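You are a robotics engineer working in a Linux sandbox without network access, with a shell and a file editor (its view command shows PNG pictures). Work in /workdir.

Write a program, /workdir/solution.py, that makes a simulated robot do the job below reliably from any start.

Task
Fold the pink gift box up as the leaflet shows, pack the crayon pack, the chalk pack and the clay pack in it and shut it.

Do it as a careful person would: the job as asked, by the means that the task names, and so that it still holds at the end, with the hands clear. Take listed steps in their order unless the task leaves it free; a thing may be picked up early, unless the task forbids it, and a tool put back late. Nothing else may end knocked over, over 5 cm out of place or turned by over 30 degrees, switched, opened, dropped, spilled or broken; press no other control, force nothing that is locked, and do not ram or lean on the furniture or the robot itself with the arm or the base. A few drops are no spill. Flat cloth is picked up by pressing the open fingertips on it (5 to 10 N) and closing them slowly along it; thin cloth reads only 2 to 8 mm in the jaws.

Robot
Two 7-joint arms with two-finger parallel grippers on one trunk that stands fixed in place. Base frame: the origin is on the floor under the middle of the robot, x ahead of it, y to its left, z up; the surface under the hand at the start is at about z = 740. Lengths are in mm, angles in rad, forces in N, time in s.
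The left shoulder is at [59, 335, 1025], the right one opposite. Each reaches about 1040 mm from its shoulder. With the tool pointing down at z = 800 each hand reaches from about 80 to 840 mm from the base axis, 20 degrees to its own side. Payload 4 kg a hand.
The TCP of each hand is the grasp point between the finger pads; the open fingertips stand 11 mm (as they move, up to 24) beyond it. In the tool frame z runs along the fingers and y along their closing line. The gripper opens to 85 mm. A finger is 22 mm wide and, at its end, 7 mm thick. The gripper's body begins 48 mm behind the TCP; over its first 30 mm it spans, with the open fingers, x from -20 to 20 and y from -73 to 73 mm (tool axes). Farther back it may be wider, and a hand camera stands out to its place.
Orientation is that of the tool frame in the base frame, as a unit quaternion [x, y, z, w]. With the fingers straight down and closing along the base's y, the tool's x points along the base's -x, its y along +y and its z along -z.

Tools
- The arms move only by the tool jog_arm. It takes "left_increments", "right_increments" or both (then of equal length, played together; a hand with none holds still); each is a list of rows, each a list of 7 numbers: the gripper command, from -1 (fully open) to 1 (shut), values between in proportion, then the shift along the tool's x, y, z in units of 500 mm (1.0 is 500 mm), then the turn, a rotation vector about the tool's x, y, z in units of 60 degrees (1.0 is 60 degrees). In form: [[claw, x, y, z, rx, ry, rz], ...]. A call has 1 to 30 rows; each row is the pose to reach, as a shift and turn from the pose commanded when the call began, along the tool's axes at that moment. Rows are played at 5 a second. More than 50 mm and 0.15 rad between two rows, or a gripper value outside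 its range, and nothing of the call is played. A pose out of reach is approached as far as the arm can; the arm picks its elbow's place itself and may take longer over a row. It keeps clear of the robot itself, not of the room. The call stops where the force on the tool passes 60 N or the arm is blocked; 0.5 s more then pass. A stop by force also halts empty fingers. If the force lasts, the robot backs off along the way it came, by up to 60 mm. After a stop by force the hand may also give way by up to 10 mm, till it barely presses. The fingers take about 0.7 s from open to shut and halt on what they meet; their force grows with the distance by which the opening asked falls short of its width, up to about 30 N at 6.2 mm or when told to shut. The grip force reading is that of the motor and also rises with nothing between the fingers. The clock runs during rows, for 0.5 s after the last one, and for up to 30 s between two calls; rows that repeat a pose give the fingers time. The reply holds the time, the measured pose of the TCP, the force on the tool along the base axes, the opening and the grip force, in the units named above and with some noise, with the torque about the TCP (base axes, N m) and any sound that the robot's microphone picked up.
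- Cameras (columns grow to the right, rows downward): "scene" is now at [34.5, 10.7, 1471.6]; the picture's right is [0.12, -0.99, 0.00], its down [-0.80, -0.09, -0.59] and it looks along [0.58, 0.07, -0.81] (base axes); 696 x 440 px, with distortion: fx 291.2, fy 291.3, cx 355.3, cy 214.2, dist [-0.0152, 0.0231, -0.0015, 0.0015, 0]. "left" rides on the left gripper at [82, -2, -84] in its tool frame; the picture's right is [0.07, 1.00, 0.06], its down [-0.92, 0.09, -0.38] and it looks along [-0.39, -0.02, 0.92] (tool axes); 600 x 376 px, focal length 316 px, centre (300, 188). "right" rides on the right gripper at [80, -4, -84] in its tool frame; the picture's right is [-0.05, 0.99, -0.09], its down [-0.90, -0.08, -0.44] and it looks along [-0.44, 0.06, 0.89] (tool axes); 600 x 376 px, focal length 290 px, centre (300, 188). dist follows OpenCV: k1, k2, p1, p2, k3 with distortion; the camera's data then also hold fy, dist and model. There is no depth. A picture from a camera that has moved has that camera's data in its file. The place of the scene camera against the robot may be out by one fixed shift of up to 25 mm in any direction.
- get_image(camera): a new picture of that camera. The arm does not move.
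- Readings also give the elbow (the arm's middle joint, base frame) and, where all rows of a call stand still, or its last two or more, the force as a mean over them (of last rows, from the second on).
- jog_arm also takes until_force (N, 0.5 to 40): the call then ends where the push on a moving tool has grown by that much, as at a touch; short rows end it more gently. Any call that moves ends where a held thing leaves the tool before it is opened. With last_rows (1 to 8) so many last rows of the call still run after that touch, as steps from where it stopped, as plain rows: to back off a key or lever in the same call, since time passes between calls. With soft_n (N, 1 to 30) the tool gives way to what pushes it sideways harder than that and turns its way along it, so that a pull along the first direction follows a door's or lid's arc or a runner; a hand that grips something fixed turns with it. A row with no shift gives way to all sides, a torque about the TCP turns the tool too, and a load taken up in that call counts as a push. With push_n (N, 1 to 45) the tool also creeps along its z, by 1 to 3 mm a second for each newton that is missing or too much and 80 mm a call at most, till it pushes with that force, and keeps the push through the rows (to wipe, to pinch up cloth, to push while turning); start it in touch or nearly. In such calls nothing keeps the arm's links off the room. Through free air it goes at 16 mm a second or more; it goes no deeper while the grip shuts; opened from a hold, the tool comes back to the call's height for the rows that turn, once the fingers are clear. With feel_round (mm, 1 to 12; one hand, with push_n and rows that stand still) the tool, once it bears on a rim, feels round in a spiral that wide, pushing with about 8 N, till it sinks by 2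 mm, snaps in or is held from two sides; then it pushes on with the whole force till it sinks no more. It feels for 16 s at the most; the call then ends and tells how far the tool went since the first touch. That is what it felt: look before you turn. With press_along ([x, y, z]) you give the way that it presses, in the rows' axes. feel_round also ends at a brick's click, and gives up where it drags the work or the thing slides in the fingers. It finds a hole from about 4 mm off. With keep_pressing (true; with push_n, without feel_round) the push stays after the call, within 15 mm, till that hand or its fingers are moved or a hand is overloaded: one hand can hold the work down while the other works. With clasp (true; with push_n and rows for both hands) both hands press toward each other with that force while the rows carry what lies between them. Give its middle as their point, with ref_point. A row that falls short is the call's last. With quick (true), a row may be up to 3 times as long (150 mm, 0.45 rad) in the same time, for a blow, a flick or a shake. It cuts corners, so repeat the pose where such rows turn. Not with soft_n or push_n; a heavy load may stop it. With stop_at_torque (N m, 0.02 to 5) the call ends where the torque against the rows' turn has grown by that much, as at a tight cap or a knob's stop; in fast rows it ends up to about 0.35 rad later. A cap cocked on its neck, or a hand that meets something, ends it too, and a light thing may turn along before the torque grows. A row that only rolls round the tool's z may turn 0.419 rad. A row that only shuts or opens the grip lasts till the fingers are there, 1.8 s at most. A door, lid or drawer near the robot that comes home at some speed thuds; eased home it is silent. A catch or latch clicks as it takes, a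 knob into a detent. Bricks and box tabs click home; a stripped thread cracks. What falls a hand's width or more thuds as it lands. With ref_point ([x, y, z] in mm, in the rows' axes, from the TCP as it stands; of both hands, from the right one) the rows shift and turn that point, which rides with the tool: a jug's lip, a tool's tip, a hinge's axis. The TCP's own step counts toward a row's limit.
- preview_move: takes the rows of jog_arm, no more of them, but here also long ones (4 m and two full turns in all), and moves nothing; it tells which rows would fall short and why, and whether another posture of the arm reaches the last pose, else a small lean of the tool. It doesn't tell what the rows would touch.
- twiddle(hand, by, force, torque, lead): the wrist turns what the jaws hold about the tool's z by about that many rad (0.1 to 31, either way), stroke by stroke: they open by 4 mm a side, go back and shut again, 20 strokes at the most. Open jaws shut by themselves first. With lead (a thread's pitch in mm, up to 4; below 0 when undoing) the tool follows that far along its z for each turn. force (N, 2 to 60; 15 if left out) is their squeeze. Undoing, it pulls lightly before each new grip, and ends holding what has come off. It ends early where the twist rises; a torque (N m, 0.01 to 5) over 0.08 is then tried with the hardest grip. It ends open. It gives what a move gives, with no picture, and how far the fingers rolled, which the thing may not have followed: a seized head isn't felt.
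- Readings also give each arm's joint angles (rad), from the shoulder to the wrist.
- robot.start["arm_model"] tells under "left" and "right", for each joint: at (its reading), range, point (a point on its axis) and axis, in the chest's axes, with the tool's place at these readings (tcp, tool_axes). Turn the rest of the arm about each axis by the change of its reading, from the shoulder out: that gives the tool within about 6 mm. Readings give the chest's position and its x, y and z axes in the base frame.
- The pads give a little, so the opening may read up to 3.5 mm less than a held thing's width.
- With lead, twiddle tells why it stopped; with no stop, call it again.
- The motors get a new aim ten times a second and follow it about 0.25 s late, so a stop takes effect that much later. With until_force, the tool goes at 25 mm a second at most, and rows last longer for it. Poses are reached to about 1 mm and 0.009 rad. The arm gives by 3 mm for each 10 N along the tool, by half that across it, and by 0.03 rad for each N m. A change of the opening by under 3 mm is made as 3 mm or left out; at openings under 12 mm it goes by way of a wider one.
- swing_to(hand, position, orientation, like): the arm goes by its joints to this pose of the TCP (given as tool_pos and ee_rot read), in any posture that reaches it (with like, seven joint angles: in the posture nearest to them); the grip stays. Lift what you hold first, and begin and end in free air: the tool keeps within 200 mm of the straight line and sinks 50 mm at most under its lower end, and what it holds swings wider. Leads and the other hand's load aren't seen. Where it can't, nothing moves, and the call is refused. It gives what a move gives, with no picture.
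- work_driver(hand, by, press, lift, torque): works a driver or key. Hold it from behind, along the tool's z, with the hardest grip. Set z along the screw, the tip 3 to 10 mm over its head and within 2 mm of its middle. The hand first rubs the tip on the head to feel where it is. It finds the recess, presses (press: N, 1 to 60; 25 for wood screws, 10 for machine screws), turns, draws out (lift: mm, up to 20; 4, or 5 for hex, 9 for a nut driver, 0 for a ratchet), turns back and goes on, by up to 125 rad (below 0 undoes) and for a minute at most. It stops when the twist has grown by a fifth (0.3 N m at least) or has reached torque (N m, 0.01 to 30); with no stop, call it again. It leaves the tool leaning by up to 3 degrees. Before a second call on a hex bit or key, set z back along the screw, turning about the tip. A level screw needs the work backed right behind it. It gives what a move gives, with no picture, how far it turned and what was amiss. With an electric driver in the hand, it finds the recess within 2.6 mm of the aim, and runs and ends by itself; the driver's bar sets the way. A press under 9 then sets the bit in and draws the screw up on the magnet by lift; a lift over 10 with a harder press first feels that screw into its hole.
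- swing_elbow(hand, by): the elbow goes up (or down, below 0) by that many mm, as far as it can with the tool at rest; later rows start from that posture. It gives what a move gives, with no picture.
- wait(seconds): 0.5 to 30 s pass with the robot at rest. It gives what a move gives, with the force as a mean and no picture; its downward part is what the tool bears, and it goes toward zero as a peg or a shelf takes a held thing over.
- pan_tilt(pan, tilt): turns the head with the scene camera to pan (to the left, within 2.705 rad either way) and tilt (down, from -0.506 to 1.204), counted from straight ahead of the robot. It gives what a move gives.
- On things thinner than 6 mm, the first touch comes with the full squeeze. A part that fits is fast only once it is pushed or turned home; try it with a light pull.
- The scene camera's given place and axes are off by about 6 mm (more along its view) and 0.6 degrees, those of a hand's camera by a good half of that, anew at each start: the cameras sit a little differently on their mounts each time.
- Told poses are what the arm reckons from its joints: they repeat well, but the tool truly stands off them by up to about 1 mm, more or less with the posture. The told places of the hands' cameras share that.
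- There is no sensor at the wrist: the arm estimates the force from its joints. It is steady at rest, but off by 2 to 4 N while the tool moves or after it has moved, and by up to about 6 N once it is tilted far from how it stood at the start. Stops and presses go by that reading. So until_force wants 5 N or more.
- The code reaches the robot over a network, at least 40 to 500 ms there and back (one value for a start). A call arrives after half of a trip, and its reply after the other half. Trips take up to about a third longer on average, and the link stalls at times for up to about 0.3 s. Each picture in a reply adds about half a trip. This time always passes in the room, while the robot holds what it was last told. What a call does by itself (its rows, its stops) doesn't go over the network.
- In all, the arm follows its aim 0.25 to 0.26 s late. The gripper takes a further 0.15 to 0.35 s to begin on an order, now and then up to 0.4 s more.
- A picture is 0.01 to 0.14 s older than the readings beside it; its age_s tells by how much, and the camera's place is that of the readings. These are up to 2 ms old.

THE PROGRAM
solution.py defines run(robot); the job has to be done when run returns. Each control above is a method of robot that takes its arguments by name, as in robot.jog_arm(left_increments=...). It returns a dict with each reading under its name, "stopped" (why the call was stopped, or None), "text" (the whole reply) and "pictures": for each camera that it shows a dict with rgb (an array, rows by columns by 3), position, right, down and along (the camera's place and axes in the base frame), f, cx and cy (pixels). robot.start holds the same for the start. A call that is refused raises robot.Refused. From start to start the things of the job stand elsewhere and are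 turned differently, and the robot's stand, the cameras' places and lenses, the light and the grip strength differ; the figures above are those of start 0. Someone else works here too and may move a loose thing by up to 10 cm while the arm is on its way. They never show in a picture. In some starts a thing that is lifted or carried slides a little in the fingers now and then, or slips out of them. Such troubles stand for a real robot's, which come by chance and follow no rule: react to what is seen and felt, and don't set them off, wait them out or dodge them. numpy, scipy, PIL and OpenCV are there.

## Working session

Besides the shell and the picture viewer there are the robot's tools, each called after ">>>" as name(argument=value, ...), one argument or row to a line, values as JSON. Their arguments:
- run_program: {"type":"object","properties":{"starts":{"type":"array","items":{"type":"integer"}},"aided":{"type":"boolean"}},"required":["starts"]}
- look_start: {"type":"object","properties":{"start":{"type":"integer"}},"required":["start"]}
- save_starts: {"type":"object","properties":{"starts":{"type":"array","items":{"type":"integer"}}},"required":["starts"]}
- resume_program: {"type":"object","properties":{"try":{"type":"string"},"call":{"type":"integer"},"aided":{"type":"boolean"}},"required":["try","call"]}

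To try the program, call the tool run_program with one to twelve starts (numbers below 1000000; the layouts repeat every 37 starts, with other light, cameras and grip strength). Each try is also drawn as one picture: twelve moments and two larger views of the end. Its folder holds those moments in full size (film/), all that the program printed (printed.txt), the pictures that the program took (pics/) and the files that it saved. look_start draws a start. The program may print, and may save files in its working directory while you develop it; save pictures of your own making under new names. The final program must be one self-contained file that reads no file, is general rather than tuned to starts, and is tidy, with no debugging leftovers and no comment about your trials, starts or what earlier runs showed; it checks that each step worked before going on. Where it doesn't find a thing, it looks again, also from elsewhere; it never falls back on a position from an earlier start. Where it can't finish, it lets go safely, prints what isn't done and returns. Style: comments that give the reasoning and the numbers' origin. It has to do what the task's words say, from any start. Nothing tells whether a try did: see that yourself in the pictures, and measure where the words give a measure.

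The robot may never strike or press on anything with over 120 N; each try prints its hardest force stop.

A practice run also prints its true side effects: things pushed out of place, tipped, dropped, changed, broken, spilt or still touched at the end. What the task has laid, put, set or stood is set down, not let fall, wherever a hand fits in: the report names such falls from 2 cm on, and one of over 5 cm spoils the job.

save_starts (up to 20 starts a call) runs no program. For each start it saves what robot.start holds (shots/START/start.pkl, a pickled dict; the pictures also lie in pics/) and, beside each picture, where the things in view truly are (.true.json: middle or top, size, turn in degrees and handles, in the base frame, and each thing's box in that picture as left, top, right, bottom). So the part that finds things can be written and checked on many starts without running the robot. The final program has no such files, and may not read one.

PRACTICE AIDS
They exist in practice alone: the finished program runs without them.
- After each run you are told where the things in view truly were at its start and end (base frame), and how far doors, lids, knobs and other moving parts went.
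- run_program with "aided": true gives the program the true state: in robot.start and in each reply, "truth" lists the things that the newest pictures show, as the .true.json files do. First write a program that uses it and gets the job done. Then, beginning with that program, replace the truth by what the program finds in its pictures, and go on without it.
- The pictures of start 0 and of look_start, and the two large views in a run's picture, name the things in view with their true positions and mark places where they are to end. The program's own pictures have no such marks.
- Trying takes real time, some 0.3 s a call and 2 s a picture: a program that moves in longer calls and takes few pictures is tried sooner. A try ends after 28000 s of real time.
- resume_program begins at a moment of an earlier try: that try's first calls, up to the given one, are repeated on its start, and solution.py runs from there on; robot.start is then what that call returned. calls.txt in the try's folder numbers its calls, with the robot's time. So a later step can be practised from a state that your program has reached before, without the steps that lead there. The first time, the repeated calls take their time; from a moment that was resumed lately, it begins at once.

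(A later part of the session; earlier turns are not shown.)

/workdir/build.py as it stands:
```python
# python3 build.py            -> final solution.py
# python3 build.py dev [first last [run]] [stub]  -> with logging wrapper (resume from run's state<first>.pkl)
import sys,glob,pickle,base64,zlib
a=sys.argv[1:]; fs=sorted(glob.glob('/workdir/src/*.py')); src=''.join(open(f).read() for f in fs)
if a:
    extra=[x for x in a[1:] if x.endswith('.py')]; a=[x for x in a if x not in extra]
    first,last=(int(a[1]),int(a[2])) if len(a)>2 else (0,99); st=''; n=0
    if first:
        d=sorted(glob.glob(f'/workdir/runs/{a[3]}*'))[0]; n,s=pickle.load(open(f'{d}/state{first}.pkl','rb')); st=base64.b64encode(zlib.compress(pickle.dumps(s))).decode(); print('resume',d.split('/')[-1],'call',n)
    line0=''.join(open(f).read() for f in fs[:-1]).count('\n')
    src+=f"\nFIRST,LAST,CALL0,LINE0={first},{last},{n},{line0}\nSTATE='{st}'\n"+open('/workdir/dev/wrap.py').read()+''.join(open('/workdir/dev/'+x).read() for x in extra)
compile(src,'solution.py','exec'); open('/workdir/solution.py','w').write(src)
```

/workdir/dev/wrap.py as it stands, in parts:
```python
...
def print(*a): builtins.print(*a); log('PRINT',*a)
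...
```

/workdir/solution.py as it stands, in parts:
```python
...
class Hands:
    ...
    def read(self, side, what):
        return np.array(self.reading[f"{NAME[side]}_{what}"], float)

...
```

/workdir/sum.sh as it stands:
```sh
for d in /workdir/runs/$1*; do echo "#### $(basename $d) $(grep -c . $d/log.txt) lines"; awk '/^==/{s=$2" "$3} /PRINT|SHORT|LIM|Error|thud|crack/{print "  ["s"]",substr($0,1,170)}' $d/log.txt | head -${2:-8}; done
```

```bash
cd /workdir && python3 build.py dev && python3 -c "import ast;ast.parse(open('solution.py').read());print('ok')" && ls | head -50 && cat dev/wrap.py
```

```text
ok
build.py
dev
last.sh
mk.sh
pics
runs
shots
solution.py
src
start0
sum.sh
v


# ======== dev wrapper
import sys, pickle, builtins, time, base64, zlib, traceback
def log(*a): builtins.print(*a, file=open('log.txt', 'a'))
SH={'back wall':'B','front wall':'F','left outer wall':'LO','right outer wall':'RO','left back ear':'lbe','right back ear':'rbe','left front ear':'lfe','right front ear':'rfe','left wall top':'LT','right wall top':'RT','lid':'lid','left inner wall':'LI','right inner wall':'RI','left lid wing':'lw','right lid wing':'rw','tuck flap':'tk'}
def true_box(T):
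    B=T.get('pink gift box')
    if not B: return None
    M={'back wall':(56.6,0),'front wall':(-56.6,0),'left outer wall':(0,93.3),'right outer wall':(0,-93.3)}
    X=[(m,T['pink gift box '+k]['pivot']) for k,m in M.items() if 'pink gift box '+k in T]+[((0,0),B['centre'])]
    m=np.array([x[0] for x in X]);p=np.array([x[1][:2] for x in X]); yaw=wrap(B['yaw']+90)
    if len(X)>=4:
        m0=m-m.mean(0);p0=p-p.mean(0)
        yaw+=wrap(np.degrees(np.arctan2((m0[:,0]*p0[:,1]-m0[:,1]*p0[:,0]).sum(),(m0*p0).sum()))-yaw)/2
    return Box([*(p-m@turn(UP,yaw)[:2,:2].T).mean(0),(B['centre'][2]-1.5+B['foot_top_z'][0])/2],yaw)
class Spy:
    def __init__(s, robot):
        s.r=robot; s.start=robot.start; s.Refused=robot.Refused; s.n=CALL0; s.seen={}; s.job=None; s.T={}; s.last=robot.start; s.shown={}; s.cpu=time.process_time(); s.packs={}; s.txt={}
    def __getattr__(s, name):
        def call(**k):
            cpu=time.process_time()-s.cpu
            out=getattr(s.r,name)(**k); s.n+=1
            f=sys._getframe(1); chain=[]
            while f and f.f_code.co_name!='run':
                if f.f_code.co_name not in('move','drive','<genexpr>','<listcomp>','<dictcomp>','<lambda>','picture','hand_view','call','wait','attempt'): chain.append(f)
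                f=f.f_back
            tag='/'.join(dict.fromkeys(f.f_code.co_name[:11]+(str(f.f_lineno-LINE0) if f.f_code.co_name not in ('press','approach','swing','grip','let_go','lift_off') else '') for f in chain[:3][::-1][-2:]))
            T={t['name']:t for t in out.get('truth',[])}; s.T=T; j=s.job
            if name!='get_image': s.last=out
            o=f"{s.n} {s.last['time_s']:.0f}s {tag}"+('' if name=='jog_arm' else ' '+name+':'+str(k.get('camera','')))+(f' cpu{cpu:.1f}' if cpu>1.5 else '')
            tb=true_box(T)
            if tb: s.tb=tb
            if tb and j and j.box:
                t=f" box{','.join(f'{x:.0f}' for x in j.box.from_base(tb.place))} y{wrap(tb.yaw-j.box.yaw):.0f} t{T['pink gift box']['tilt']:.0f}".replace('-0','0')
                if t!=s.txt.get('b'): o+=t
                s.txt['b']=t
            now={SH[n[14:]]:t['now'] for n,t in T.items() if n[14:] in SH}; s.seen.update(now)
            ch={n:a for n,a in now.items() if abs(a-s.shown.get(n,0))>1.5}; s.shown.update(ch)
            o+=''.join(f' {n}={a:.0f}' for n,a in ch.items())
            for n,t in T.items():
                if n.endswith(' pack') and j and j.box:
                    if n in s.packs and (np.linalg.norm(np.subtract(t['centre'],s.packs[n]['centre']))>1.5 or abs(t['yaw']-s.packs[n]['yaw'])>2):
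                        o+=f" {n[:4]}{','.join(f'{x:.0f}' for x in j.box.from_base(np.array(t['centre'])))}y{wrap(t['yaw']-j.box.yaw,180):.0f}t{t['tilt']:.0f}"; s.packs[n]=t
                    s.packs.setdefault(n,t)
            if name=='get_image':
                pickle.dump(dict(pic=out['pictures'][k['camera']],cam=k['camera'],tag=[f.f_code.co_name for f in chain],truth=T,folds=dict(s.seen),state=state(j,0),last={a:b for a,b in s.last.items() if a not in('pictures','truth','arm_model')}),open(f'p{s.n:03d}.pkl','wb'))
            elif j and j.box:
                for h in('left','right'):
                    p=np.array(out[h+'_tool_pos']); R=Rotation.from_quat(out[h+'_ee_rot']).as_matrix()
                    tip=j.box.from_base(p+R[:,2]*tip_length(np.clip(out[h+'_opening'],0,85)))
                    F=np.array(out[h+'_contact_force'])@j.box.axes
                    if h+'_increments' in k or np.linalg.norm(F-s.txt.get(h,0))>4:
                        s.txt[h]=F
                        o+=(f" |{h[0]} "+','.join(f'{x:.0f}' for x in tip)+(' F'+','.join(f'{x:.0f}' for x in F) if np.linalg.norm(F)>4 else '')+f" w{out[h+'_opening']:.1f}").replace('-0,','0,')
                for side in SIDES:
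                    if NAME[side]+'_increments' in k:
                        q=np.array(out[NAME[side]+'_joint angles']); m=j.hands.model[side]
                        lim=[i+1 for i in range(7) if min(q[i]-m.low[i],m.high[i]-q[i])<.05]
                        if lim: o+=f' LIM{NAME[side][0]}{lim}'
            if name!='get_image': o+=' '+' '.join(l[:90] for l in out['text'].split('\n') if not re.match(r'(time_s|left|right|chest|head)',l))
            log(o); s.cpu=time.process_time()
            return out
        return call
def state(j,full=1):
    d={}
    for k,v in vars(j).items():
        if k in('robot','hands') or (k=='map' and not full): continue
        d[k]=('Holds',{s:h.__name__ for s,h in v.items()}) if k=='holds' else ('Box',v.place,v.yaw,v.folds) if isinstance(v,Box) else ('Map',v.grid.points[len(v.grid.points)//2,len(v.grid.points)//2],{a:b for a,b in vars(v).items() if a!='grid'}) if isinstance(v,TableMap) else ('Packs',{n:tuple(p) for n,p in v.items()}) if k in('packs','packed') else ('',v)
    d['aim']=('',{s:tuple(p) for s,p in j.hands.aim.items()})
    return d
def restore(j,d):
    for k,v in d.items():
        if k=='aim': j.hands.aim={s:Pose(*p) for s,p in v[1].items()}; continue
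        if v[0]=='Box': v=Box(*v[1:])
        elif v[0]=='Map': m=TableMap.__new__(TableMap); m.grid=Grid(v[1],600,4); vars(m).update(v[2]); v=m
        elif v[0]=='Holds': v={s:getattr(j,n) for s,n in v[1].items()}
        elif v[0]=='Packs': v={n:Pack(*p) for n,p in v[1].items()}
        else: v=v[1]
        setattr(j,k,v)
_arr=Hands.is_at
def is_at(s,side,a):
    r=_arr(s,side,a)
    if not r and not s.reading['stopped']: log('  SHORT',NAME[side],round(np.linalg.norm(a.tcp-s.pose(side).tcp),1),round(angle_between(a,s.pose(side)),3),s.joints(side).round(2))
    return r
Hands.is_at=is_at
Job0,run0=Job,run
def print(*a): builtins.print(*a); log('PRINT',*a)
class Job(Job0):
    def __init__(s,robot):
        Job0.__init__(s,robot); robot.job=s; robot.i=-1
        if STATE: restore(s,pickle.loads(zlib.decompress(base64.b64decode(STATE))))
    def attempt(s,step,*a):
        s.robot.i+=1; i=s.robot.i
        if i<FIRST: return
        if i>LAST: raise SystemExit
        log('==',i,step.__name__,*a,'call',s.robot.n); pickle.dump((s.robot.n,state(s)),open(f'state{i}.pkl','wb'))
        return Job0.attempt(s,step,*a)
    def clear_hands(s):
        s.robot.get_image(camera='scene'); Job0.clear_hands(s); s.robot.get_image(camera='scene')
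    def look(s,side,anew=False):
        old=s.box; v=Job0.look(s,side,anew); tb=true_box(s.robot.T)
        d=lambda a,b:','.join(f'{x:.1f}' for x in(*a.from_base(b.place)[:2],wrap(b.yaw-a.yaw)))
        log('  LOOK NOFIT' if s.box is old else '  LOOK moved',d(old,s.box),'err',d(tb,s.box) if tb else ''); return v
    def check(s,side,wanted,given=()):
        try: Job0.check(s,side,wanted,given)
        finally: log('  CHECK',{n:s.box.folds[n] for n in wanted})
    def plan_pick(s,pack,slot):
        p=Job0.plan_pick(s,pack,slot); log('  PLAN',pack.name,s.box.from_base(pack.centre).round(),np.round(p[:3]),round(pack.width,1)); return p
def run(robot):
    try: run0(Spy(robot))
    except SystemExit: pass
    except Exception: log(traceback.format_exc()); raise
    log('END')
```

>>> run_program(
  starts=[89,93,97,86,2,3,4,5],
  aided=true,
)

```text
start 89: the program ran to its end; ended at 676 s after 286 calls; force stops 0; side effects: none; picture: runs/059_start89/film.png
truly, at the start (base frame, mm): pink gift box middle [636.0, 258.0, 732.0], turned -107.0 degrees; crayon pack middle [509.0, -162.0, 746.0], turned 106.0 degrees; pink gift box inside top [640.0, 257.0, 733.0], turned -107.0 degrees; chalk pack middle [593.0, -196.0, 747.0], turned 91.0 degrees; clay pack middle [679.0, -229.0, 747.0], turned -80.0 degrees; gift board middle [580.0, -208.0, 733.0], turned 65.0 degrees; pink gift box front wall middle [555.0, 283.0, 732.0], turned to 0.0 degrees (shut 90.0, open 0.0); pink gift box right front ear middle [523.0, 173.0, 732.0], turned to -0.0 degrees (shut 90.0, open 0.0); pink gift box right outer wall middle [601.0, 141.0, 732.0], turned to -0.0 degrees (shut 90.0, open 0.0); pink gift box right wall top middle [591.0, 110.0, 732.0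], turned to 0.0 degrees (shut 90.0, open 0.0); pink gift box left front ear middle [589.0, 392.0, 732.0], turned to -0.0 degrees (shut 90.0, open 0.0); pink gift box right inner wall middle [582.0, 79.0, 732.0], turned to 0.0 degrees (shut 90.0, open 0.0); pink gift box left outer wall middle [672.0, 375.0, 732.0], turned to -0.0 degrees (shut 90.0, open 0.0); box leaflet middle [850.0, -306.0, 863.0], turned -127.0 degrees; pink gift box back wall middle [718.0, 233.0, 732.0], turned to -0.0 degrees (shut 90.0, open 0.0); pink gift box right back ear middle [684.0, 124.0, 732.0], turned to 0.0 degrees (shut 90.0, open 0.0)
truly, at the end (base frame, mm): pink gift box middle [565.0, 163.0, 732.0], turned -97.0 degrees; crayon pack middle [558.0, 112.0, 742.0], turned 171.0 degrees; pink gift box inside top [569.0, 162.0, 733.0], turned -97.0 degrees; chalk pack middle [565.0, 165.0, 744.0], turned 170.0 degrees; clay pack middle [573.0, 216.0, 744.0], turned -7.0 degrees; pink gift box left wall top middle [576.0, 252.0, 789.0], turned to 93.3 degrees (shut 90.0, open 0.0); pink gift box left lid wing middle [575.0, 243.0, 766.0], turned to 92.3 degrees (shut 90.0, open 0.0); pink gift box left outer wall middle [576.0, 256.0, 761.0], turned to 89.5 degrees (shut 90.0, open 0.0); pink gift box left inner wall middle [576.0, 249.0, 761.0], turned to 86.0 degrees (shut 90.0, open 0.0); pink gift box lid middle [565.0, 163.0, 787.0], turned to 91.2 degrees (shut 90.0, open 0.0); pink gift box front wall middle [508.0, 170.0, 760.0], turned to 89.3 degrees (shut 90.0, open 0.0); pink gift box tuck flap middle [511.0, 170.0, 760.0], turned to 88.3 degrees (shut 90.0, open 0.0); pink gift box back wall middle [620.0, 156.0, 761.0], turned to 91.1 degrees (shut 90.0, open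 0.0); pink gift box right wall top middle [553.0, 73.0, 789.0], turned to 92.8 degrees (shut 90.0, open 0.0); pink gift box right lid wing middle [555.0, 83.0, 766.0], turned to 94.8 degrees (shut 90.0, open 0.0); pink gift box right inner wall middle [554.0, 77.0, 761.0], turned to 86.5 degrees (shut 90.0, open 0.0)
truly, parts that move: pink gift box front wall turns from 90 (shut) to 0 (open) degrees: 0 at the start, 0 to 139.2 on the way, 89.3 at the end; pink gift box right front ear turns from 90 (shut) to 0 (open) degrees: -0 at the start, -6.4 to 159.5 on the way, 89.5 at the end; pink gift box right outer wall turns from 90 (shut) to 0 (open) degrees: -0 at the start, -0 to 90.5 on the way, 89.5 at the end; pink gift box right wall top turns from 90 (shut) to 0 (open) degrees: 0 at the start, 0 to 98.9 on the way, 92.8 at the end; pink gift box left front ear turns from 90 (shut) to 0 (open) degrees: -0 at the start, -6.4 to 161.7 on the way, 89.5 at the end; pink gift box right inner wall turns from 90 (shut) to 0 (open) degrees: 0 at the start, 0 to 108.4 on the way, 86.5 at the end; pink gift box left outer wall turns from 90 (shut) to 0 (open) degrees: -0 at the start, -0 to 90.6 on the way, 89.5 at the end; pink gift box back wall turns from 90 (shut) to 0 (open) degrees: -0 at the start, -0 to 141.1 on the way, 91.1 at the end
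The box is folded, packed and shut.

start 93: the program ran to its end; ended at 715 s after 308 calls; force stops 0; side effects: none; picture: runs/059_start93/film.png
truly, at the start (base frame, mm): pink gift box middle [383.0, 425.0, 734.0], turned -1.0 degrees; crayon pack middle [547.0, -49.0, 748.0], turned -4.0 degrees; pink gift box inside top [383.0, 429.0, 736.0], turned -1.0 degrees; chalk pack middle [565.0, 94.0, 748.0], turned -85.0 degrees; clay pack middle [575.0, 8.0, 748.0], turned 176.0 degrees; pink gift box right back ear middle [499.0, 508.0, 734.0], turned to 0.0 degrees (shut 90.0, open 0.0); pink gift box right outer wall middle [505.0, 424.0, 734.0], turned to -0.0 degrees (shut 90.0, open 0.0); pink gift box back wall middle [384.0, 511.0, 734.0], turned to -0.0 degrees (shut 90.0, open 0.0); pink gift box right wall top middle [538.0, 424.0, 734.0], turned to 0.0 degrees (shut 90.0, open 0.0); pink gift box right lid wing middle [488.0, 595.0, 734.0], turned to 0.0 degrees (shut 90.0, open 0.0); pink gift box right inner wall middle [569.0, 423.0, 734.0], turned to 0.0 degrees (shut 90.0, open 0.0); pink gift box lid middle [385.0, 595.0, 734.0], turned to -0.0 degrees (shut 90.0, open 0.0); pink gift box right front ear middle [497.0, 340.0, 734.0], turned to -0.0 degrees (shut 90.0, open 0.0); pink gift box front wall middle [382.0, 340.0, 734.0], turned to 0.0 degrees (shut 90.0, open 0.0); pink gift box tuck flap middle [385.0, 675.0, 734.0], turned to -0.0 degrees (shut 90.0, open 0.0); pink gift box left back ear middle [269.0, 511.0, 734.0], turned to 0.0 degrees (shut 90.0, open 0.0)
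truly, at the end (base frame, mm): pink gift box middle [410.0, 287.0, 734.0], turned -83.0 degrees; crayon pack middle [409.0, 290.0, 745.0], turned 7.0 degrees; pink gift box inside top [414.0, 288.0, 736.0], turned -83.0 degrees; chalk pack middle [403.0, 343.0, 746.0], turned 8.0 degrees; clay pack middle [415.0, 236.0, 746.0], turned -175.0 degrees; pink gift box left wall top middle [400.0, 377.0, 792.0], turned to 89.5 degrees (shut 90.0, open 0.0); pink gift box left lid wing middle [401.0, 367.0, 769.0], turned to 94.3 degrees (shut 90.0, open 0.0); pink gift box left outer wall middle [399.0, 380.0, 763.0], turned to 89.5 degrees (shut 90.0, open 0.0); pink gift box left inner wall middle [400.0, 373.0, 764.0], turned to 89.8 degrees (shut 90.0, open 0.0); pink gift box lid middle [411.0, 287.0, 790.0], turned to 91.5 degrees (shut 90.0, open 0.0); pink gift box front wall middle [354.0, 281.0, 763.0], turned to 89.5 degrees (shut 90.0, open 0.0); pink gift box tuck flap middle [357.0, 281.0, 762.0], turned to 88.1 degrees (shut 90.0, open 0.0); pink gift box back wall middle [466.0, 293.0, 763.0], turned to 90.9 degrees (shut 90.0, open 0.0); pink gift box right wall top middle [420.0, 197.0, 792.0], turned to 91.6 degrees (shut 90.0, open 0.0); pink gift box right lid wing middle [420.0, 207.0, 769.0], turned to 92.7 degrees (shut 90.0, open 0.0); pink gift box right inner wall middle [420.0, 201.0, 764.0], turned to 87.7 degrees (shut 90.0, open 0.0)
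truly, parts that move: pink gift box right back ear turns from 90 (shut) to 0 (open) degrees: 0 at the start, -27.7 to 160 on the way, 89.5 at the end; pink gift box right outer wall turns from 90 (shut) to 0 (open) degrees: -0 at the start, -5.4 to 90.5 on the way, 89.5 at the end; pink gift box back wall turns from 90 (shut) to 0 (open) degrees: -0 at the start, -0 to 147.6 on the way, 90.9 at the end; pink gift box right wall top turns from 90 (shut) to 0 (open) degrees: 0 at the start, -0.7 to 98.4 on the way, 91.6 at the end; pink gift box right lid wing turns from 90 (shut) to 0 (open) degrees: 0 at the start, 0 to 155.9 on the way, 92.7 at the end; pink gift box right inner wall turns from 90 (shut) to 0 (open) degrees: 0 at the start, -0.3 to 108.5 on the way, 87.7 at the end; pink gift box lid turns from 90 (shut) to 0 (open) degrees: -0 at the start, -6.6 to 91.5 on the way, 91.5 at the end; pink gift box right front ear turns from 90 (shut) to 0 (open) degrees: -0 at the start, -6.7 to 157.3 on the way, 89.5 at the end
The box is folded, packed and shut.

start 97: the program ran to its end; ended at 686 s after 257 calls; force stops 0; side effects: none; picture: runs/059_start97/film.png
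truly, at the start (base frame, mm): pink gift box middle [357.0, 184.0, 748.0], turned -53.0 degrees; crayon pack middle [507.0, -213.0, 762.0], turned 154.0 degrees; pink gift box inside top [360.0, 186.0, 750.0], turned -53.0 degrees; chalk pack middle [490.0, -306.0, 764.0], turned -124.0 degrees; clay pack middle [456.0, -385.0, 763.0], turned 7.0 degrees; gift board middle [484.0, -300.0, 750.0], turned 163.0 degrees; box leaflet middle [770.0, -199.0, 879.0], turned -89.0 degrees; pink gift box right back ear middle [493.0, 142.0, 748.0], turned to 0.0 degrees (shut 90.0, open 0.0); pink gift box right outer wall middle [430.0, 86.0, 748.0], turned to -0.0 degrees (shut 90.0, open 0.0); pink gift box back wall middle [426.0, 235.0, 748.0], turned to -0.0 degrees (shut 90.0, open 0.0); pink gift box right wall top middle [450.0, 60.0, 748.0], turned to 0.0 degrees (shut 90.0, open 0.0); pink gift box right inner wall middle [469.0, 34.0, 748.0], turned to 0.0 degrees (shut 90.0, open 0.0); pink gift box right lid wing middle [556.0, 203.0, 748.0], turned to 0.0 degrees (shut 90.0, open 0.0); pink gift box right front ear middle [358.0, 42.0, 748.0], turned to -0.0 degrees (shut 90.0, open 0.0); pink gift box front wall middle [289.0, 133.0, 748.0], turned to 0.0 degrees (shut 90.0, open 0.0); pink gift box lid middle [493.0, 285.0, 748.0], turned to -0.0 degrees (shut 90.0, open 0.0)
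truly, at the end (base frame, mm): pink gift box middle [480.0, 161.0, 748.0], turned -90.0 degrees; crayon pack middle [484.0, 210.0, 759.0], turned -179.0 degrees; pink gift box inside top [484.0, 161.0, 750.0], turned -90.0 degrees; chalk pack middle [481.0, 108.0, 761.0], turned -2.0 degrees; clay pack middle [483.0, 158.0, 760.0], turned -1.0 degrees; pink gift box left wall top middle [481.0, 251.0, 806.0], turned to 91.3 degrees (shut 90.0, open 0.0); pink gift box left lid wing middle [481.0, 242.0, 783.0], turned to 92.8 degrees (shut 90.0, open 0.0); pink gift box left outer wall middle [481.0, 255.0, 778.0], turned to 89.5 degrees (shut 90.0, open 0.0); pink gift box left inner wall middle [481.0, 248.0, 778.0], turned to 88.0 degrees (shut 90.0, open 0.0); pink gift box lid middle [481.0, 161.0, 804.0], turned to 91.1 degrees (shut 90.0, open 0.0); pink gift box front wall middle [423.0, 161.0, 777.0], turned to 89.3 degrees (shut 90.0, open 0.0); pink gift box tuck flap middle [426.0, 161.0, 776.0], turned to 88.4 degrees (shut 90.0, open 0.0); pink gift box back wall middle [536.0, 161.0, 777.0], turned to 91.1 degrees (shut 90.0, open 0.0); pink gift box right wall top middle [480.0, 71.0, 806.0], turned to 93.1 degrees (shut 90.0, open 0.0); pink gift box right lid wing middle [480.0, 82.0, 783.0], turned to 96.4 degrees (shut 90.0, open 0.0); pink gift box right inner wall middle [480.0, 75.0, 777.0], turned to 86.2 degrees (shut 90.0, open 0.0)
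truly, parts that move: pink gift box right back ear turns from 90 (shut) to 0 (open) degrees: 0 at the start, -27.8 to 159.8 on the way, 89.5 at the end; pink gift box right outer wall turns from 90 (shut) to 0 (open) degrees: -0 at the start, -0 to 90.5 on the way, 89.5 at the end; pink gift box back wall turns from 90 (shut) to 0 (open) degrees: -0 at the start, -0 to 147.7 on the way, 91.1 at the end; pink gift box right wall top turns from 90 (shut) to 0 (open) degrees: 0 at the start, 0 to 98.6 on the way, 93.1 at the end; pink gift box right inner wall turns from 90 (shut) to 0 (open) degrees: 0 at the start, 0 to 99.3 on the way, 86.2 at the end; pink gift box right lid wing turns from 90 (shut) to 0 (open) degrees: 0 at the start, 0 to 161.5 on the way, 96.4 at the end; pink gift box right front ear turns from 90 (shut) to 0 (open) degrees: -0 at the start, -6.3 to 156.8 on the way, 89.5 at the end; pink gift box front wall turns from 90 (shut) to 0 (open) degrees: 0 at the start, -3.1 to 139 on the way, 89.3 at the end
The box is folded, packed and shut.

start 86: the program ran to its end; ended at 649 s after 256 calls; force stops 0; side effects: none; picture: runs/059_start86/film.png
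truly, at the start (base frame, mm): pink gift box middle [420.0, 307.0, 748.0], turned -120.0 degrees; crayon pack middle [598.0, -177.0, 761.0], turned 119.0 degrees; pink gift box inside top [424.0, 305.0, 749.0], turned -120.0 degrees; chalk pack middle [580.0, -84.0, 763.0], turned 22.0 degrees; clay pack middle [532.0, 13.0, 763.0], turned 44.0 degrees; pink gift box left outer wall middle [481.0, 414.0, 748.0], turned to -0.0 degrees (shut 90.0, open 0.0); pink gift box left wall top middle [497.0, 442.0, 748.0], turned to 0.0 degrees (shut 90.0, open 0.0); pink gift box left inner wall middle [512.0, 469.0, 748.0], turned to 0.0 degrees (shut 90.0, open 0.0); pink gift box left back ear middle [550.0, 365.0, 748.0], turned to 0.0 degrees (shut 90.0, open 0.0); pink gift box left front ear middle [404.0, 448.0, 748.0], turned to -0.0 degrees (shut 90.0, open 0.0); pink gift box back wall middle [495.0, 265.0, 748.0], turned to -0.0 degrees (shut 90.0, open 0.0); pink gift box left lid wing middle [619.0, 312.0, 748.0], turned to 0.0 degrees (shut 90.0, open 0.0); pink gift box front wall middle [346.0, 349.0, 748.0], turned to 0.0 degrees (shut 90.0, open 0.0); pink gift box lid middle [567.0, 223.0, 748.0], turned to -0.0 degrees (shut 90.0, open 0.0); pink gift box right outer wall middle [359.0, 201.0, 748.0], turned to -0.0 degrees (shut 90.0, open 0.0); pink gift box right back ear middle [436.0, 166.0, 748.0], turned to 0.0 degrees (shut 90.0, open 0.0)
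truly, at the end (base frame, mm): pink gift box middle [425.0, 259.0, 748.0], turned -91.0 degrees; crayon pack middle [424.0, 212.0, 758.0], turned 178.0 degrees; pink gift box inside top [429.0, 258.0, 749.0], turned -91.0 degrees; chalk pack middle [426.0, 266.0, 760.0], turned -1.0 degrees; clay pack middle [426.0, 314.0, 760.0], turned -1.0 degrees; pink gift box left wall top middle [428.0, 349.0, 806.0], turned to 91.6 degrees (shut 90.0, open 0.0); pink gift box left lid wing middle [428.0, 339.0, 782.0], turned to 93.2 degrees (shut 90.0, open 0.0); pink gift box left outer wall middle [428.0, 352.0, 777.0], turned to 89.5 degrees (shut 90.0, open 0.0); pink gift box left inner wall middle [428.0, 345.0, 777.0], turned to 87.7 degrees (shut 90.0, open 0.0); pink gift box lid middle [426.0, 259.0, 804.0], turned to 91.2 degrees (shut 90.0, open 0.0); pink gift box front wall middle [369.0, 260.0, 777.0], turned to 89.3 degrees (shut 90.0, open 0.0); pink gift box tuck flap middle [372.0, 260.0, 776.0], turned to 88.3 degrees (shut 90.0, open 0.0); pink gift box back wall middle [481.0, 257.0, 777.0], turned to 91.1 degrees (shut 90.0, open 0.0); pink gift box right wall top middle [423.0, 168.0, 806.0], turned to 92.1 degrees (shut 90.0, open 0.0); pink gift box right lid wing middle [424.0, 178.0, 782.0], turned to 94.9 degrees (shut 90.0, open 0.0); pink gift box right inner wall middle [423.0, 172.0, 777.0], turned to 87.2 degrees (shut 90.0, open 0.0)
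truly, parts that move: pink gift box left outer wall turns from 90 (shut) to 0 (open) degrees: -0 at the start, -0 to 90.6 on the way, 89.5 at the end; pink gift box left wall top turns from 90 (shut) to 0 (open) degrees: 0 at the start, -0.6 to 98 on the way, 91.6 at the end; pink gift box left inner wall turns from 90 (shut) to 0 (open) degrees: 0 at the start, 0 to 109.6 on the way, 87.7 at the end; pink gift box left back ear turns from 90 (shut) to 0 (open) degrees: 0 at the start, -28.5 to 159 on the way, 89.5 at the end; pink gift box left front ear turns from 90 (shut) to 0 (open) degrees: -0 at the start, -6 to 157.8 on the way, 89.5 at the end; pink gift box back wall turns from 90 (shut) to 0 (open) degrees: -0 at the start, -0 to 141.4 on the way, 91.1 at the end; pink gift box left lid wing turns from 90 (shut) to 0 (open) degrees: 0 at the start, 0 to 156.8 on the way, 93.2 at the end; pink gift box front wall turns from 90 (shut) to 0 (open) degrees: 0 at the start, 0 to 138.9 on the way, 89.3 at the end
The box is folded, packed and shut.

start 2: the program ran to its end; ended at 414 s after 157 calls; force stops 0; side effects: none; picture: runs/059_start2/film.png
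truly, at the start (base frame, mm): pink gift box middle [354.0, 125.0, 748.0], turned -83.0 degrees; crayon pack middle [518.0, -241.0, 762.0], turned -116.0 degrees; pink gift box inside top [358.0, 125.0, 749.0], turned -83.0 degrees; chalk pack middle [437.0, -263.0, 764.0], turned -112.0 degrees; clay pack middle [586.0, -188.0, 762.0], turned -43.0 degrees; gift board middle [507.0, -226.0, 750.0], turned -59.0 degrees; pink gift box back wall middle [439.0, 135.0, 748.0], turned to -0.0 degrees (shut 90.0, open 0.0); pink gift box right back ear middle [452.0, 21.0, 748.0], turned to 0.0 degrees (shut 90.0, open 0.0); pink gift box lid middle [522.0, 146.0, 748.0], turned to -0.0 degrees (shut 90.0, open 0.0); pink gift box right lid wing middle [536.0, 43.0, 748.0], turned to 0.0 degrees (shut 90.0, open 0.0); pink gift box right outer wall middle [369.0, 3.0, 748.0], turned to -0.0 degrees (shut 90.0, open 0.0); pink gift box right wall top middle [373.0, -29.0, 748.0], turned to 0.0 degrees (shut 90.0, open 0.0); pink gift box right inner wall middle [377.0, -60.0, 748.0], turned to 0.0 degrees (shut 90.0, open 0.0); pink gift box tuck flap middle [602.0, 156.0, 748.0], turned to -0.0 degrees (shut 90.0, open 0.0); pink gift box left back ear middle [423.0, 249.0, 748.0], turned to 0.0 degrees (shut 90.0, open 0.0); pink gift box left lid wing middle [510.0, 248.0, 748.0], turned to 0.0 degrees (shut 90.0, open 0.0)
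truly, at the end (base frame, mm): pink gift box middle [473.0, 91.0, 748.0], turned -85.0 degrees; crayon pack middle [518.0, -241.0, 762.0], turned -116.0 degrees; pink gift box inside top [477.0, 92.0, 749.0], turned -85.0 degrees; chalk pack middle [437.0, -263.0, 764.0], turned -112.0 degrees; clay pack middle [586.0, -188.0, 762.0], turned -43.0 degrees; pink gift box left lid wing middle [530.0, 200.0, 861.0], turned to 1.2 degrees (shut 90.0, open 0.0); pink gift box left inner wall middle [458.0, 247.0, 793.0], turned to 54.3 degrees (shut 90.0, open 0.0); pink gift box left front ear middle [430.0, 174.0, 778.0], turned to 97.7 degrees (shut 90.0, open 0.0); pink gift box right lid wing middle [549.0, -5.0, 861.0], turned to 1.4 degrees (shut 90.0, open 0.0); pink gift box left wall top middle [459.0, 243.0, 763.0], turned to 21.8 degrees (shut 90.0, open 0.0); pink gift box tuck flap middle [547.0, 98.0, 940.0], turned to -0.0 degrees (shut 90.0, open 0.0); pink gift box left back ear middle [499.0, 182.0, 778.0], turned to 94.0 degrees (shut 90.0, open 0.0); pink gift box left outer wall middle [462.0, 213.0, 754.0], turned to 12.7 degrees (shut 90.0, open 0.0); pink gift box lid middle [540.0, 98.0, 860.0], turned to 0.3 degrees (shut 90.0, open 0.0); pink gift box front wall middle [413.0, 86.0, 776.0], turned to 83.0 degrees (shut 90.0, open 0.0); pink gift box back wall middle [532.0, 97.0, 777.0], turned to 84.3 degrees (shut 90.0, open 0.0)
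truly, parts that move: pink gift box back wall turns from 90 (shut) to 0 (open) degrees: -0 at the start, -0 to 147.6 on the way, 84.3 at the end; pink gift box right back ear turns from 90 (shut) to 0 (open) degrees: 0 at the start, -26.6 to 159.5 on the way, 94.5 at the end; pink gift box lid turns from 90 (shut) to 0 (open) degrees: -0 at the start, -0 to 1.5 on the way, 0.3 at the end; pink gift box right lid wing turns from 90 (shut) to 0 (open) degrees: 0 at the start, 0 to 1.5 on the way, 1.4 at the end; pink gift box right outer wall turns from 90 (shut) to 0 (open) degrees: -0 at the start, -0 to 11.4 on the way, -0 at the end; pink gift box right wall top turns from 90 (shut) to 0 (open) degrees: 0 at the start, 0 to 1.3 on the way, 1 at the end; pink gift box right inner wall turns from 90 (shut) to 0 (open) degrees: 0 at the start, 0 to 0.2 on the way, 0.2 at the end; pink gift box tuck flap turns from 90 (shut) to 0 (open) degrees: -0 at the start, -0 to -0 on the way, -0 at the end
Trying again: the rolled side wall is not between the jaws.
Trying again: the rolled side wall is not between the jaws.
Trying again: the rolled side wall is not between the jaws.
Stopped: the rolled side wall is not between the jaws. Not done: roll the right wall, put the first pack in, put the second pack in, put the third pack in, fold the left wing, fold the right wing, fold the tuck flap, shut the lid.

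start 3: the program ran to its end; ended at 688 s after 254 calls; force stops 0; side effects: none; picture: runs/059_start3/film.png
truly, at the start (base frame, mm): pink gift box middle [533.0, 253.0, 749.0], turned -82.0 degrees; crayon pack middle [510.0, -117.0, 762.0], turned -42.0 degrees; pink gift box inside top [537.0, 254.0, 750.0], turned -82.0 degrees; chalk pack middle [539.0, -191.0, 764.0], turned 23.0 degrees; clay pack middle [617.0, -269.0, 763.0], turned -122.0 degrees; gift board middle [559.0, -194.0, 750.0], turned -153.0 degrees; pink gift box right front ear middle [465.0, 128.0, 749.0], turned to -0.0 degrees (shut 90.0, open 0.0); pink gift box front wall middle [448.0, 242.0, 749.0], turned to 0.0 degrees (shut 90.0, open 0.0); pink gift box right outer wall middle [549.0, 132.0, 749.0], turned to -0.0 degrees (shut 90.0, open 0.0); box leaflet middle [836.0, -161.0, 880.0], turned -99.0 degrees; pink gift box right inner wall middle [558.0, 68.0, 749.0], turned to 0.0 degrees (shut 90.0, open 0.0); pink gift box right wall top middle [553.0, 100.0, 749.0], turned to 0.0 degrees (shut 90.0, open 0.0); pink gift box left front ear middle [434.0, 356.0, 749.0], turned to -0.0 degrees (shut 90.0, open 0.0); pink gift box right back ear middle [632.0, 150.0, 749.0], turned to 0.0 degrees (shut 90.0, open 0.0); pink gift box back wall middle [618.0, 264.0, 749.0], turned to -0.0 degrees (shut 90.0, open 0.0); pink gift box left outer wall middle [517.0, 375.0, 749.0], turned to -0.0 degrees (shut 90.0, open 0.0)
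truly, at the end (base frame, mm): pink gift box middle [454.0, 179.0, 749.0], turned -91.0 degrees; crayon pack middle [454.0, 129.0, 759.0], turned -2.0 degrees; pink gift box inside top [458.0, 179.0, 750.0], turned -91.0 degrees; chalk pack middle [455.0, 183.0, 761.0], turned 0.0 degrees; clay pack middle [454.0, 235.0, 761.0], turned 1.0 degrees; pink gift box left wall top middle [455.0, 270.0, 807.0], turned to 90.8 degrees (shut 90.0, open 0.0); pink gift box left lid wing middle [455.0, 259.0, 783.0], turned to 95.2 degrees (shut 90.0, open 0.0); pink gift box left outer wall middle [455.0, 273.0, 778.0], turned to 89.5 degrees (shut 90.0, open 0.0); pink gift box left inner wall middle [455.0, 266.0, 778.0], turned to 88.5 degrees (shut 90.0, open 0.0); pink gift box lid middle [455.0, 179.0, 804.0], turned to 91.2 degrees (shut 90.0, open 0.0); pink gift box front wall middle [397.0, 180.0, 777.0], turned to 89.3 degrees (shut 90.0, open 0.0); pink gift box tuck flap middle [400.0, 180.0, 777.0], turned to 88.3 degrees (shut 90.0, open 0.0); pink gift box back wall middle [510.0, 179.0, 778.0], turned to 91.1 degrees (shut 90.0, open 0.0); pink gift box right wall top middle [453.0, 89.0, 806.0], turned to 92.7 degrees (shut 90.0, open 0.0); pink gift box right lid wing middle [454.0, 98.0, 783.0], turned to 91.7 degrees (shut 90.0, open 0.0); pink gift box right inner wall middle [453.0, 93.0, 778.0], turned to 86.6 degrees (shut 90.0, open 0.0)
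truly, parts that move: pink gift box right front ear turns from 90 (shut) to 0 (open) degrees: -0 at the start, -6.7 to 158.6 on the way, 89.5 at the end; pink gift box front wall turns from 90 (shut) to 0 (open) degrees: 0 at the start, -6.3 to 139.6 on the way, 89.3 at the end; pink gift box right outer wall turns from 90 (shut) to 0 (open) degrees: -0 at the start, -0 to 90.5 on the way, 89.5 at the end; pink gift box right inner wall turns from 90 (shut) to 0 (open) degrees: 0 at the start, 0 to 108.1 on the way, 86.6 at the end; pink gift box right wall top turns from 90 (shut) to 0 (open) degrees: 0 at the start, 0 to 98.7 on the way, 92.7 at the end; pink gift box left front ear turns from 90 (shut) to 0 (open) degrees: -0 at the start, -6.7 to 159.1 on the way, 89.5 at the end; pink gift box right back ear turns from 90 (shut) to 0 (open) degrees: 0 at the start, -28.4 to 158 on the way, 89.5 at the end; pink gift box back wall turns from 90 (shut) to 0 (open) degrees: -0 at the start, -0 to 141.2 on the way, 91.1 at the end
The box is folded, packed and shut.

start 4: the program ran to its end; ended at 742 s after 267 calls; force stops 0; side effects: none; picture: runs/059_start4/film.png
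truly, at the start (base frame, mm): pink gift box middle [389.0, 217.0, 750.0], turned -85.0 degrees; crayon pack middle [521.0, -229.0, 764.0], turned 174.0 degrees; pink gift box inside top [393.0, 217.0, 751.0], turned -85.0 degrees; chalk pack middle [532.0, -127.0, 765.0], turned 179.0 degrees; clay pack middle [467.0, -57.0, 765.0], turned -106.0 degrees; gift board middle [518.0, -146.0, 752.0], turned 17.0 degrees; pink gift box back wall middle [475.0, 224.0, 750.0], turned to -0.0 degrees (shut 90.0, open 0.0); pink gift box right inner wall middle [405.0, 31.0, 750.0], turned to 0.0 degrees (shut 90.0, open 0.0); pink gift box lid middle [558.0, 231.0, 750.0], turned to -0.0 degrees (shut 90.0, open 0.0); pink gift box right wall top middle [402.0, 62.0, 750.0], turned to 0.0 degrees (shut 90.0, open 0.0); pink gift box left back ear middle [464.0, 338.0, 750.0], turned to 0.0 degrees (shut 90.0, open 0.0); pink gift box left lid wing middle [551.0, 334.0, 750.0], turned to 0.0 degrees (shut 90.0, open 0.0); pink gift box right back ear middle [483.0, 109.0, 750.0], turned to 0.0 degrees (shut 90.0, open 0.0); pink gift box right lid wing middle [568.0, 128.0, 750.0], turned to 0.0 degrees (shut 90.0, open 0.0); pink gift box right outer wall middle [400.0, 95.0, 750.0], turned to -0.0 degrees (shut 90.0, open 0.0); pink gift box left outer wall middle [379.0, 339.0, 750.0], turned to -0.0 degrees (shut 90.0, open 0.0)
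truly, at the end (base frame, mm): pink gift box middle [436.0, 215.0, 750.0], turned -95.0 degrees; crayon pack middle [433.0, 167.0, 761.0], turned 173.0 degrees; pink gift box inside top [440.0, 215.0, 751.0], turned -95.0 degrees; chalk pack middle [437.0, 220.0, 762.0], turned 175.0 degrees; clay pack middle [442.0, 270.0, 762.0], turned 176.0 degrees; pink gift box left wall top middle [444.0, 305.0, 808.0], turned to 85.6 degrees (shut 90.0, open 0.0); pink gift box left lid wing middle [444.0, 296.0, 784.0], turned to 92.6 degrees (shut 90.0, open 0.0); pink gift box left outer wall middle [444.0, 309.0, 779.0], turned to 89.5 degrees (shut 90.0, open 0.0); pink gift box left inner wall middle [444.0, 302.0, 780.0], turned to 93.7 degrees (shut 90.0, open 0.0); pink gift box lid middle [437.0, 215.0, 806.0], turned to 91.5 degrees (shut 90.0, open 0.0); pink gift box front wall middle [380.0, 220.0, 779.0], turned to 89.4 degrees (shut 90.0, open 0.0); pink gift box tuck flap middle [383.0, 220.0, 778.0], turned to 88.1 degrees (shut 90.0, open 0.0); pink gift box back wall middle [492.0, 211.0, 779.0], turned to 90.9 degrees (shut 90.0, open 0.0); pink gift box right wall top middle [428.0, 126.0, 808.0], turned to 93.9 degrees (shut 90.0, open 0.0); pink gift box right lid wing middle [430.0, 136.0, 785.0], turned to 95.3 degrees (shut 90.0, open 0.0); pink gift box right inner wall middle [429.0, 129.0, 779.0], turned to 85.4 degrees (shut 90.0, open 0.0)
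truly, parts that move: pink gift box back wall turns from 90 (shut) to 0 (open) degrees: -0 at the start, -0 to 147.9 on the way, 90.9 at the end; pink gift box right inner wall turns from 90 (shut) to 0 (open) degrees: 0 at the start, 0 to 98.9 on the way, 85.4 at the end; pink gift box lid turns from 90 (shut) to 0 (open) degrees: -0 at the start, -7.2 to 91.5 on the way, 91.5 at the end; pink gift box right wall top turns from 90 (shut) to 0 (open) degrees: 0 at the start, 0 to 98.7 on the way, 93.9 at the end; pink gift box left back ear turns from 90 (shut) to 0 (open) degrees: 0 at the start, -27.8 to 155.9 on the way, 89.5 at the end; pink gift box left lid wing turns from 90 (shut) to 0 (open) degrees: 0 at the start, 0 to 155.5 on the way, 92.6 at the end; pink gift box right back ear turns from 90 (shut) to 0 (open) degrees: 0 at the start, -27.9 to 162.2 on the way, 89.5 at the end; pink gift box right lid wing turns from 90 (shut) to 0 (open) degrees: 0 at the start, 0 to 159.7 on the way, 95.3 at the end
The box is folded, packed and shut.

start 5: the program ran to its end; ended at 664 s after 267 calls; force stops 0; side effects: none; picture: runs/059_start5/film.png
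truly, at the start (base frame, mm): pink gift box middle [363.0, 75.0, 735.0], turned -82.0 degrees; crayon pack middle [437.0, -264.0, 749.0], turned -7.0 degrees; pink gift box inside top [367.0, 75.0, 737.0], turned -82.0 degrees; chalk pack middle [411.0, -187.0, 751.0], turned -154.0 degrees; clay pack middle [420.0, -357.0, 751.0], turned -138.0 degrees; pink gift box lid middle [531.0, 99.0, 735.0], turned to -0.0 degrees (shut 90.0, open 0.0); pink gift box tuck flap middle [610.0, 111.0, 735.0], turned to -0.0 degrees (shut 90.0, open 0.0); pink gift box back wall middle [448.0, 87.0, 735.0], turned to -0.0 degrees (shut 90.0, open 0.0); pink gift box left lid wing middle [517.0, 202.0, 735.0], turned to 0.0 degrees (shut 90.0, open 0.0); pink gift box right lid wing middle [547.0, -3.0, 735.0], turned to 0.0 degrees (shut 90.0, open 0.0); pink gift box left back ear middle [430.0, 200.0, 735.0], turned to 0.0 degrees (shut 90.0, open 0.0); pink gift box right back ear middle [463.0, -27.0, 735.0], turned to 0.0 degrees (shut 90.0, open 0.0); gift board middle [414.0, -276.0, 737.0], turned -167.0 degrees; pink gift box left outer wall middle [345.0, 196.0, 735.0], turned to -0.0 degrees (shut 90.0, open 0.0); pink gift box right outer wall middle [381.0, -47.0, 735.0], turned to -0.0 degrees (shut 90.0, open 0.0); pink gift box left wall top middle [341.0, 228.0, 735.0], turned to 0.0 degrees (shut 90.0, open 0.0)
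truly, at the end (base frame, mm): pink gift box middle [470.0, 164.0, 735.0], turned -92.0 degrees; crayon pack middle [470.0, 114.0, 745.0], turned -3.0 degrees; pink gift box inside top [474.0, 164.0, 737.0], turned -92.0 degrees; chalk pack middle [470.0, 167.0, 748.0], turned 178.0 degrees; clay pack middle [473.0, 217.0, 747.0], turned -1.0 degrees; pink gift box left wall top middle [473.0, 254.0, 793.0], turned to 90.6 degrees (shut 90.0, open 0.0); pink gift box left lid wing middle [473.0, 244.0, 770.0], turned to 94.5 degrees (shut 90.0, open 0.0); pink gift box left outer wall middle [473.0, 257.0, 765.0], turned to 89.5 degrees (shut 90.0, open 0.0); pink gift box left inner wall middle [472.0, 250.0, 765.0], turned to 88.7 degrees (shut 90.0, open 0.0); pink gift box lid middle [471.0, 164.0, 791.0], turned to 91.2 degrees (shut 90.0, open 0.0); pink gift box front wall middle [413.0, 165.0, 764.0], turned to 89.3 degrees (shut 90.0, open 0.0); pink gift box tuck flap middle [416.0, 165.0, 763.0], turned to 88.3 degrees (shut 90.0, open 0.0); pink gift box back wall middle [526.0, 162.0, 764.0], turned to 91.0 degrees (shut 90.0, open 0.0); pink gift box right wall top middle [468.0, 74.0, 793.0], turned to 92.7 degrees (shut 90.0, open 0.0); pink gift box right lid wing middle [468.0, 84.0, 770.0], turned to 95.3 degrees (shut 90.0, open 0.0); pink gift box right inner wall middle [468.0, 77.0, 764.0], turned to 86.5 degrees (shut 90.0, open 0.0)
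truly, parts that move: pink gift box lid turns from 90 (shut) to 0 (open) degrees: -0 at the start, -6.8 to 91.2 on the way, 91.2 at the end; pink gift box tuck flap turns from 90 (shut) to 0 (open) degrees: -0 at the start, -0 to 112 on the way, 88.3 at the end; pink gift box back wall turns from 90 (shut) to 0 (open) degrees: -0 at the start, -0 to 141.3 on the way, 91 at the end; pink gift box left lid wing turns from 90 (shut) to 0 (open) degrees: 0 at the start, 0 to 158.6 on the way, 94.5 at the end; pink gift box right lid wing turns from 90 (shut) to 0 (open) degrees: 0 at the start, 0 to 159.7 on the way, 95.3 at the end; pink gift box left back ear turns from 90 (shut) to 0 (open) degrees: 0 at the start, -27.9 to 162.1 on the way, 89.5 at the end; pink gift box right back ear turns from 90 (shut) to 0 (open) degrees: 0 at the start, -28.1 to 156.5 on the way, 89.5 at the end; pink gift box left outer wall turns from 90 (shut) to 0 (open) degrees: -0 at the start, -0 to 90.4 on the way, 89.5 at the end
The box is folded, packed and shut.
```

```bash
cd /workdir && cp -r src dev/src059 && sh sum.sh 059 10; awk '/^== 7/,0' runs/059_start2/log.txt | cut -c1-190 | head -60
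```

```text
#### 059_start2 191 lines
  [9 roll_side] PRINT Trying again: the rolled side wall is not between the jaws.
  [9 roll_side] PRINT Trying again: the rolled side wall is not between the jaws.
  [9 roll_side] PRINT Trying again: the rolled side wall is not between the jaws.
  [9 roll_side] PRINT Stopped: the rolled side wall is not between the jaws. Not done: roll the right wall, put the first pack in, put the second pack in, put the third pack in, fold the
#### 059_start3 303 lines
  [16 shut_lid] PRINT The box is folded, packed and shut.
#### 059_start4 316 lines
  [10 put_pack_in] 152 454s put_pack_in533/bring_pack473 |r 61,-273,109 w80.4 LIMr[7] 
  [10 put_pack_in] 157 462s put_pack_in533/bring_pack488 |r 60,-274,107 w80.8 LIMr[7] 
  [16 shut_lid] PRINT The box is folded, packed and shut.
#### 059_start5 316 lines
  [16 shut_lid] PRINT The box is folded, packed and shut.
#### 059_start86 305 lines
  [16 shut_lid] PRINT The box is folded, packed and shut.
#### 059_start89 336 lines
  [16 shut_lid] PRINT The box is folded, packed and shut.
#### 059_start93 358 lines
  [16 shut_lid] PRINT The box is folded, packed and shut.
#### 059_start97 306 lines
  [16 shut_lid] PRINT The box is folded, packed and shut.
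== 7 right_back_wall call 92
93 296s right_back_340/approach |l 110,150,118 w0.0 
94 301s right_back_341 B=88 |l 100,150,121 w0.0 
95 303s look134/approach |l 25,190,201 w0.0 
96 303s look760/look135 get_image:left
  LOOK moved -0.2,-0.2,-0.1 err -0.4,-0.2,-0.4
  CHECK {'back': 88}
== 8 roll_side 1 call 96
97 306s roll_side362/approach |l 2,235,60 w0.0 
98 307s roll_side363 |l 1,234,20 w0.0 
99 309s roll_side364 box-2,-4,12 y0 t13 RO=11 |r -60,-48,35 w3.1 
100 311s roll_side365 |l 2,202,20 w0.0 
101 313s roll_side366 box-2,-1,0 y0 t0 LI=7 LT=7 RO=1 LO=14 |r -60,-42,22 F-2,-3,8 w2.9 
102 317s roll_side367 LO=85 |l 1,102,97 F-3,2,2 w0.0 |r -60,-41,22 F0,1,8 w2.9 
103 319s roll_side370 box-1,0,0 y0 t0 LI=4 LT=5 LO=86 |l 2,122,79 w42.4 
104 322s roll_side371 box-1,-1,0 y0 t0 LT=81 LI=11 LO=91 |l 0,77,52 F-4,0,4 w42.8 
105 325s roll_side372 box-1,0,0 y0 t0 LI=47 LT=98 lfe=92 lbe=92 |l 0,74,7 w42.8 
106 332s roll_side373 wait: 
107 335s roll_side375 box-1,0,1 y0 t2 LI=106 lfe=90 LT=70 lbe=90 F=89 |l -1,88,6 w13.7 
108 337s roll_side376 box-1,0,2 y0 t3 LI=111 |l -1,90,7 w9.2 
109 340s roll_side378 box-1,0,1 y0 t2 LI=98 LT=74 B=86 |l 0,89,6 w24.4 
110 342s roll_side379 box-1,0,0 y0 t0 LI=60 F=87 LT=55 lbe=87 LO=51 |l 0,90,74 w0.0 
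111 343s press box-2,0,0 y0 t0 |l 0,90,74 w0.0 
112 345s press LI=64 lbe=90 |l 0,88,62 F-8,1,28 w0.0 
113 346s roll_side385 box-1,0,0 y0 t0 LI=61 lbe=88 |l -1,90,74 w0.0 
114 348s look134/approach box-2,0,0 y0 t0 |l 25,191,199 w0.0 
115 348s look760/look135 get_image:left box-1,0,0 y0 t0
  LOOK moved -2.5,19.7,1.1 err -1.0,19.6,0.8
== 9 roll_side -1 call 115
116 351s by_side_wal98/approach box0,-20,0 y-1 t0 |l -10,90,74 F-1,0,4 w25.9 
117 353s by_side_wal99/grip box1,-23,0 y-1 t0 LI=72 lfe=109 LT=84 LO=23 lbe=106 |l -11,90,34 w0.0 |r -58,-62,21 w3.1 stopped in row 5 (left hand): the held thing left the tool; the commanded
118 355s by_side_wal99/grip box0,-21,0 y-1 t0 LI=77 lfe=106 LT=82 lbe=104 |l -10,90,32 w0.0 |r -59,-60,21 w2.9 
PRINT Trying again: the rolled side wall is not between the jaws.
119 355s clear_hands758 get_image:scene
120 357s clear_hands611/let_go LI=55 LT=59 lfe=98 LO=36 lbe=94 |l -18,90,102 w24.0 
121 358s clear_hands758/clear_hands613 B=82 |l -17,90,176 w24.0 
122 360s clear_hands611/let_go F=83 |r -64,-101,78 w24.0 
123 362s clear_hands758/clear_hands613 box0,-20,0 y-1 t0 |r -63,-100,181 w24.0 
124 362s clear_hands758 get_image:scene
125 364s approach box0,-21,0 y-1 t0 |l 25,190,200 w0.0 
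126 368s look134/approach box0,-20,0 y-1 t0 |r 25,-190,200 w0.0 
127 368s look760/look135 get_image:right
  LOOK moved -3.7,4.1,0.6 err -4.3,24.4,1.4
128 371s by_side_wal98/approach box3,-25,0 y-2 t0 |l -10,90,75 w25.9 
129 374s by_side_wal99/grip box5,-32,0 y0 t0 LI=75 LT=78 LO=14 lbe=90 B=87 |l -10,90,32 w0.0 
PRINT Trying again: the rolled side wall is not between the jaws.
130 374s clear_hands758 get_image:scene
131 376s clear_hands611/let_go box7,-43,0 y1 t0 LI=55 LT=59 LO=27 lbe=94 |l -17,90,102 w24.0 
132 377s clear_hands758/clear_hands613 box6,-43,0 y1 t0 |l -17,90,176 w24.0 
133 379s clear_hands611/let_go box7,-43,0 y1 t0 |r 41,-218,264 w24.0 
134 380s clear_hands758/clear_hands613 |r 40,-218,264 w24.0 
135 380s clear_hands758 get_image:scene
136 382s approach box6,-43,0 y1 t0 |l 25,190,200 w0.0 
137 385s look134/approach box7,-43,0 y1 t0 |r 25,-190,200 w0.0 
138 385s look760/look135 get_image:right
  LOOK moved 2.1,-19.3,2.4 err -4.2,23.5,1.8
139 387s by_side_wal98/approach box4,-24,0 y-2 t0 |l -10,91,75 w25.9 
140 390s by_side_wal99/grip box-1,-30,0 y1 t0 LI=77 LO=-0 LT=57 B=85 |l -10,92,36 F-4,3,16 w13.2 
PRINT Trying again: the rolled side wall is not between the jaws.
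141 390s clear_hands758 get_image:scene
```

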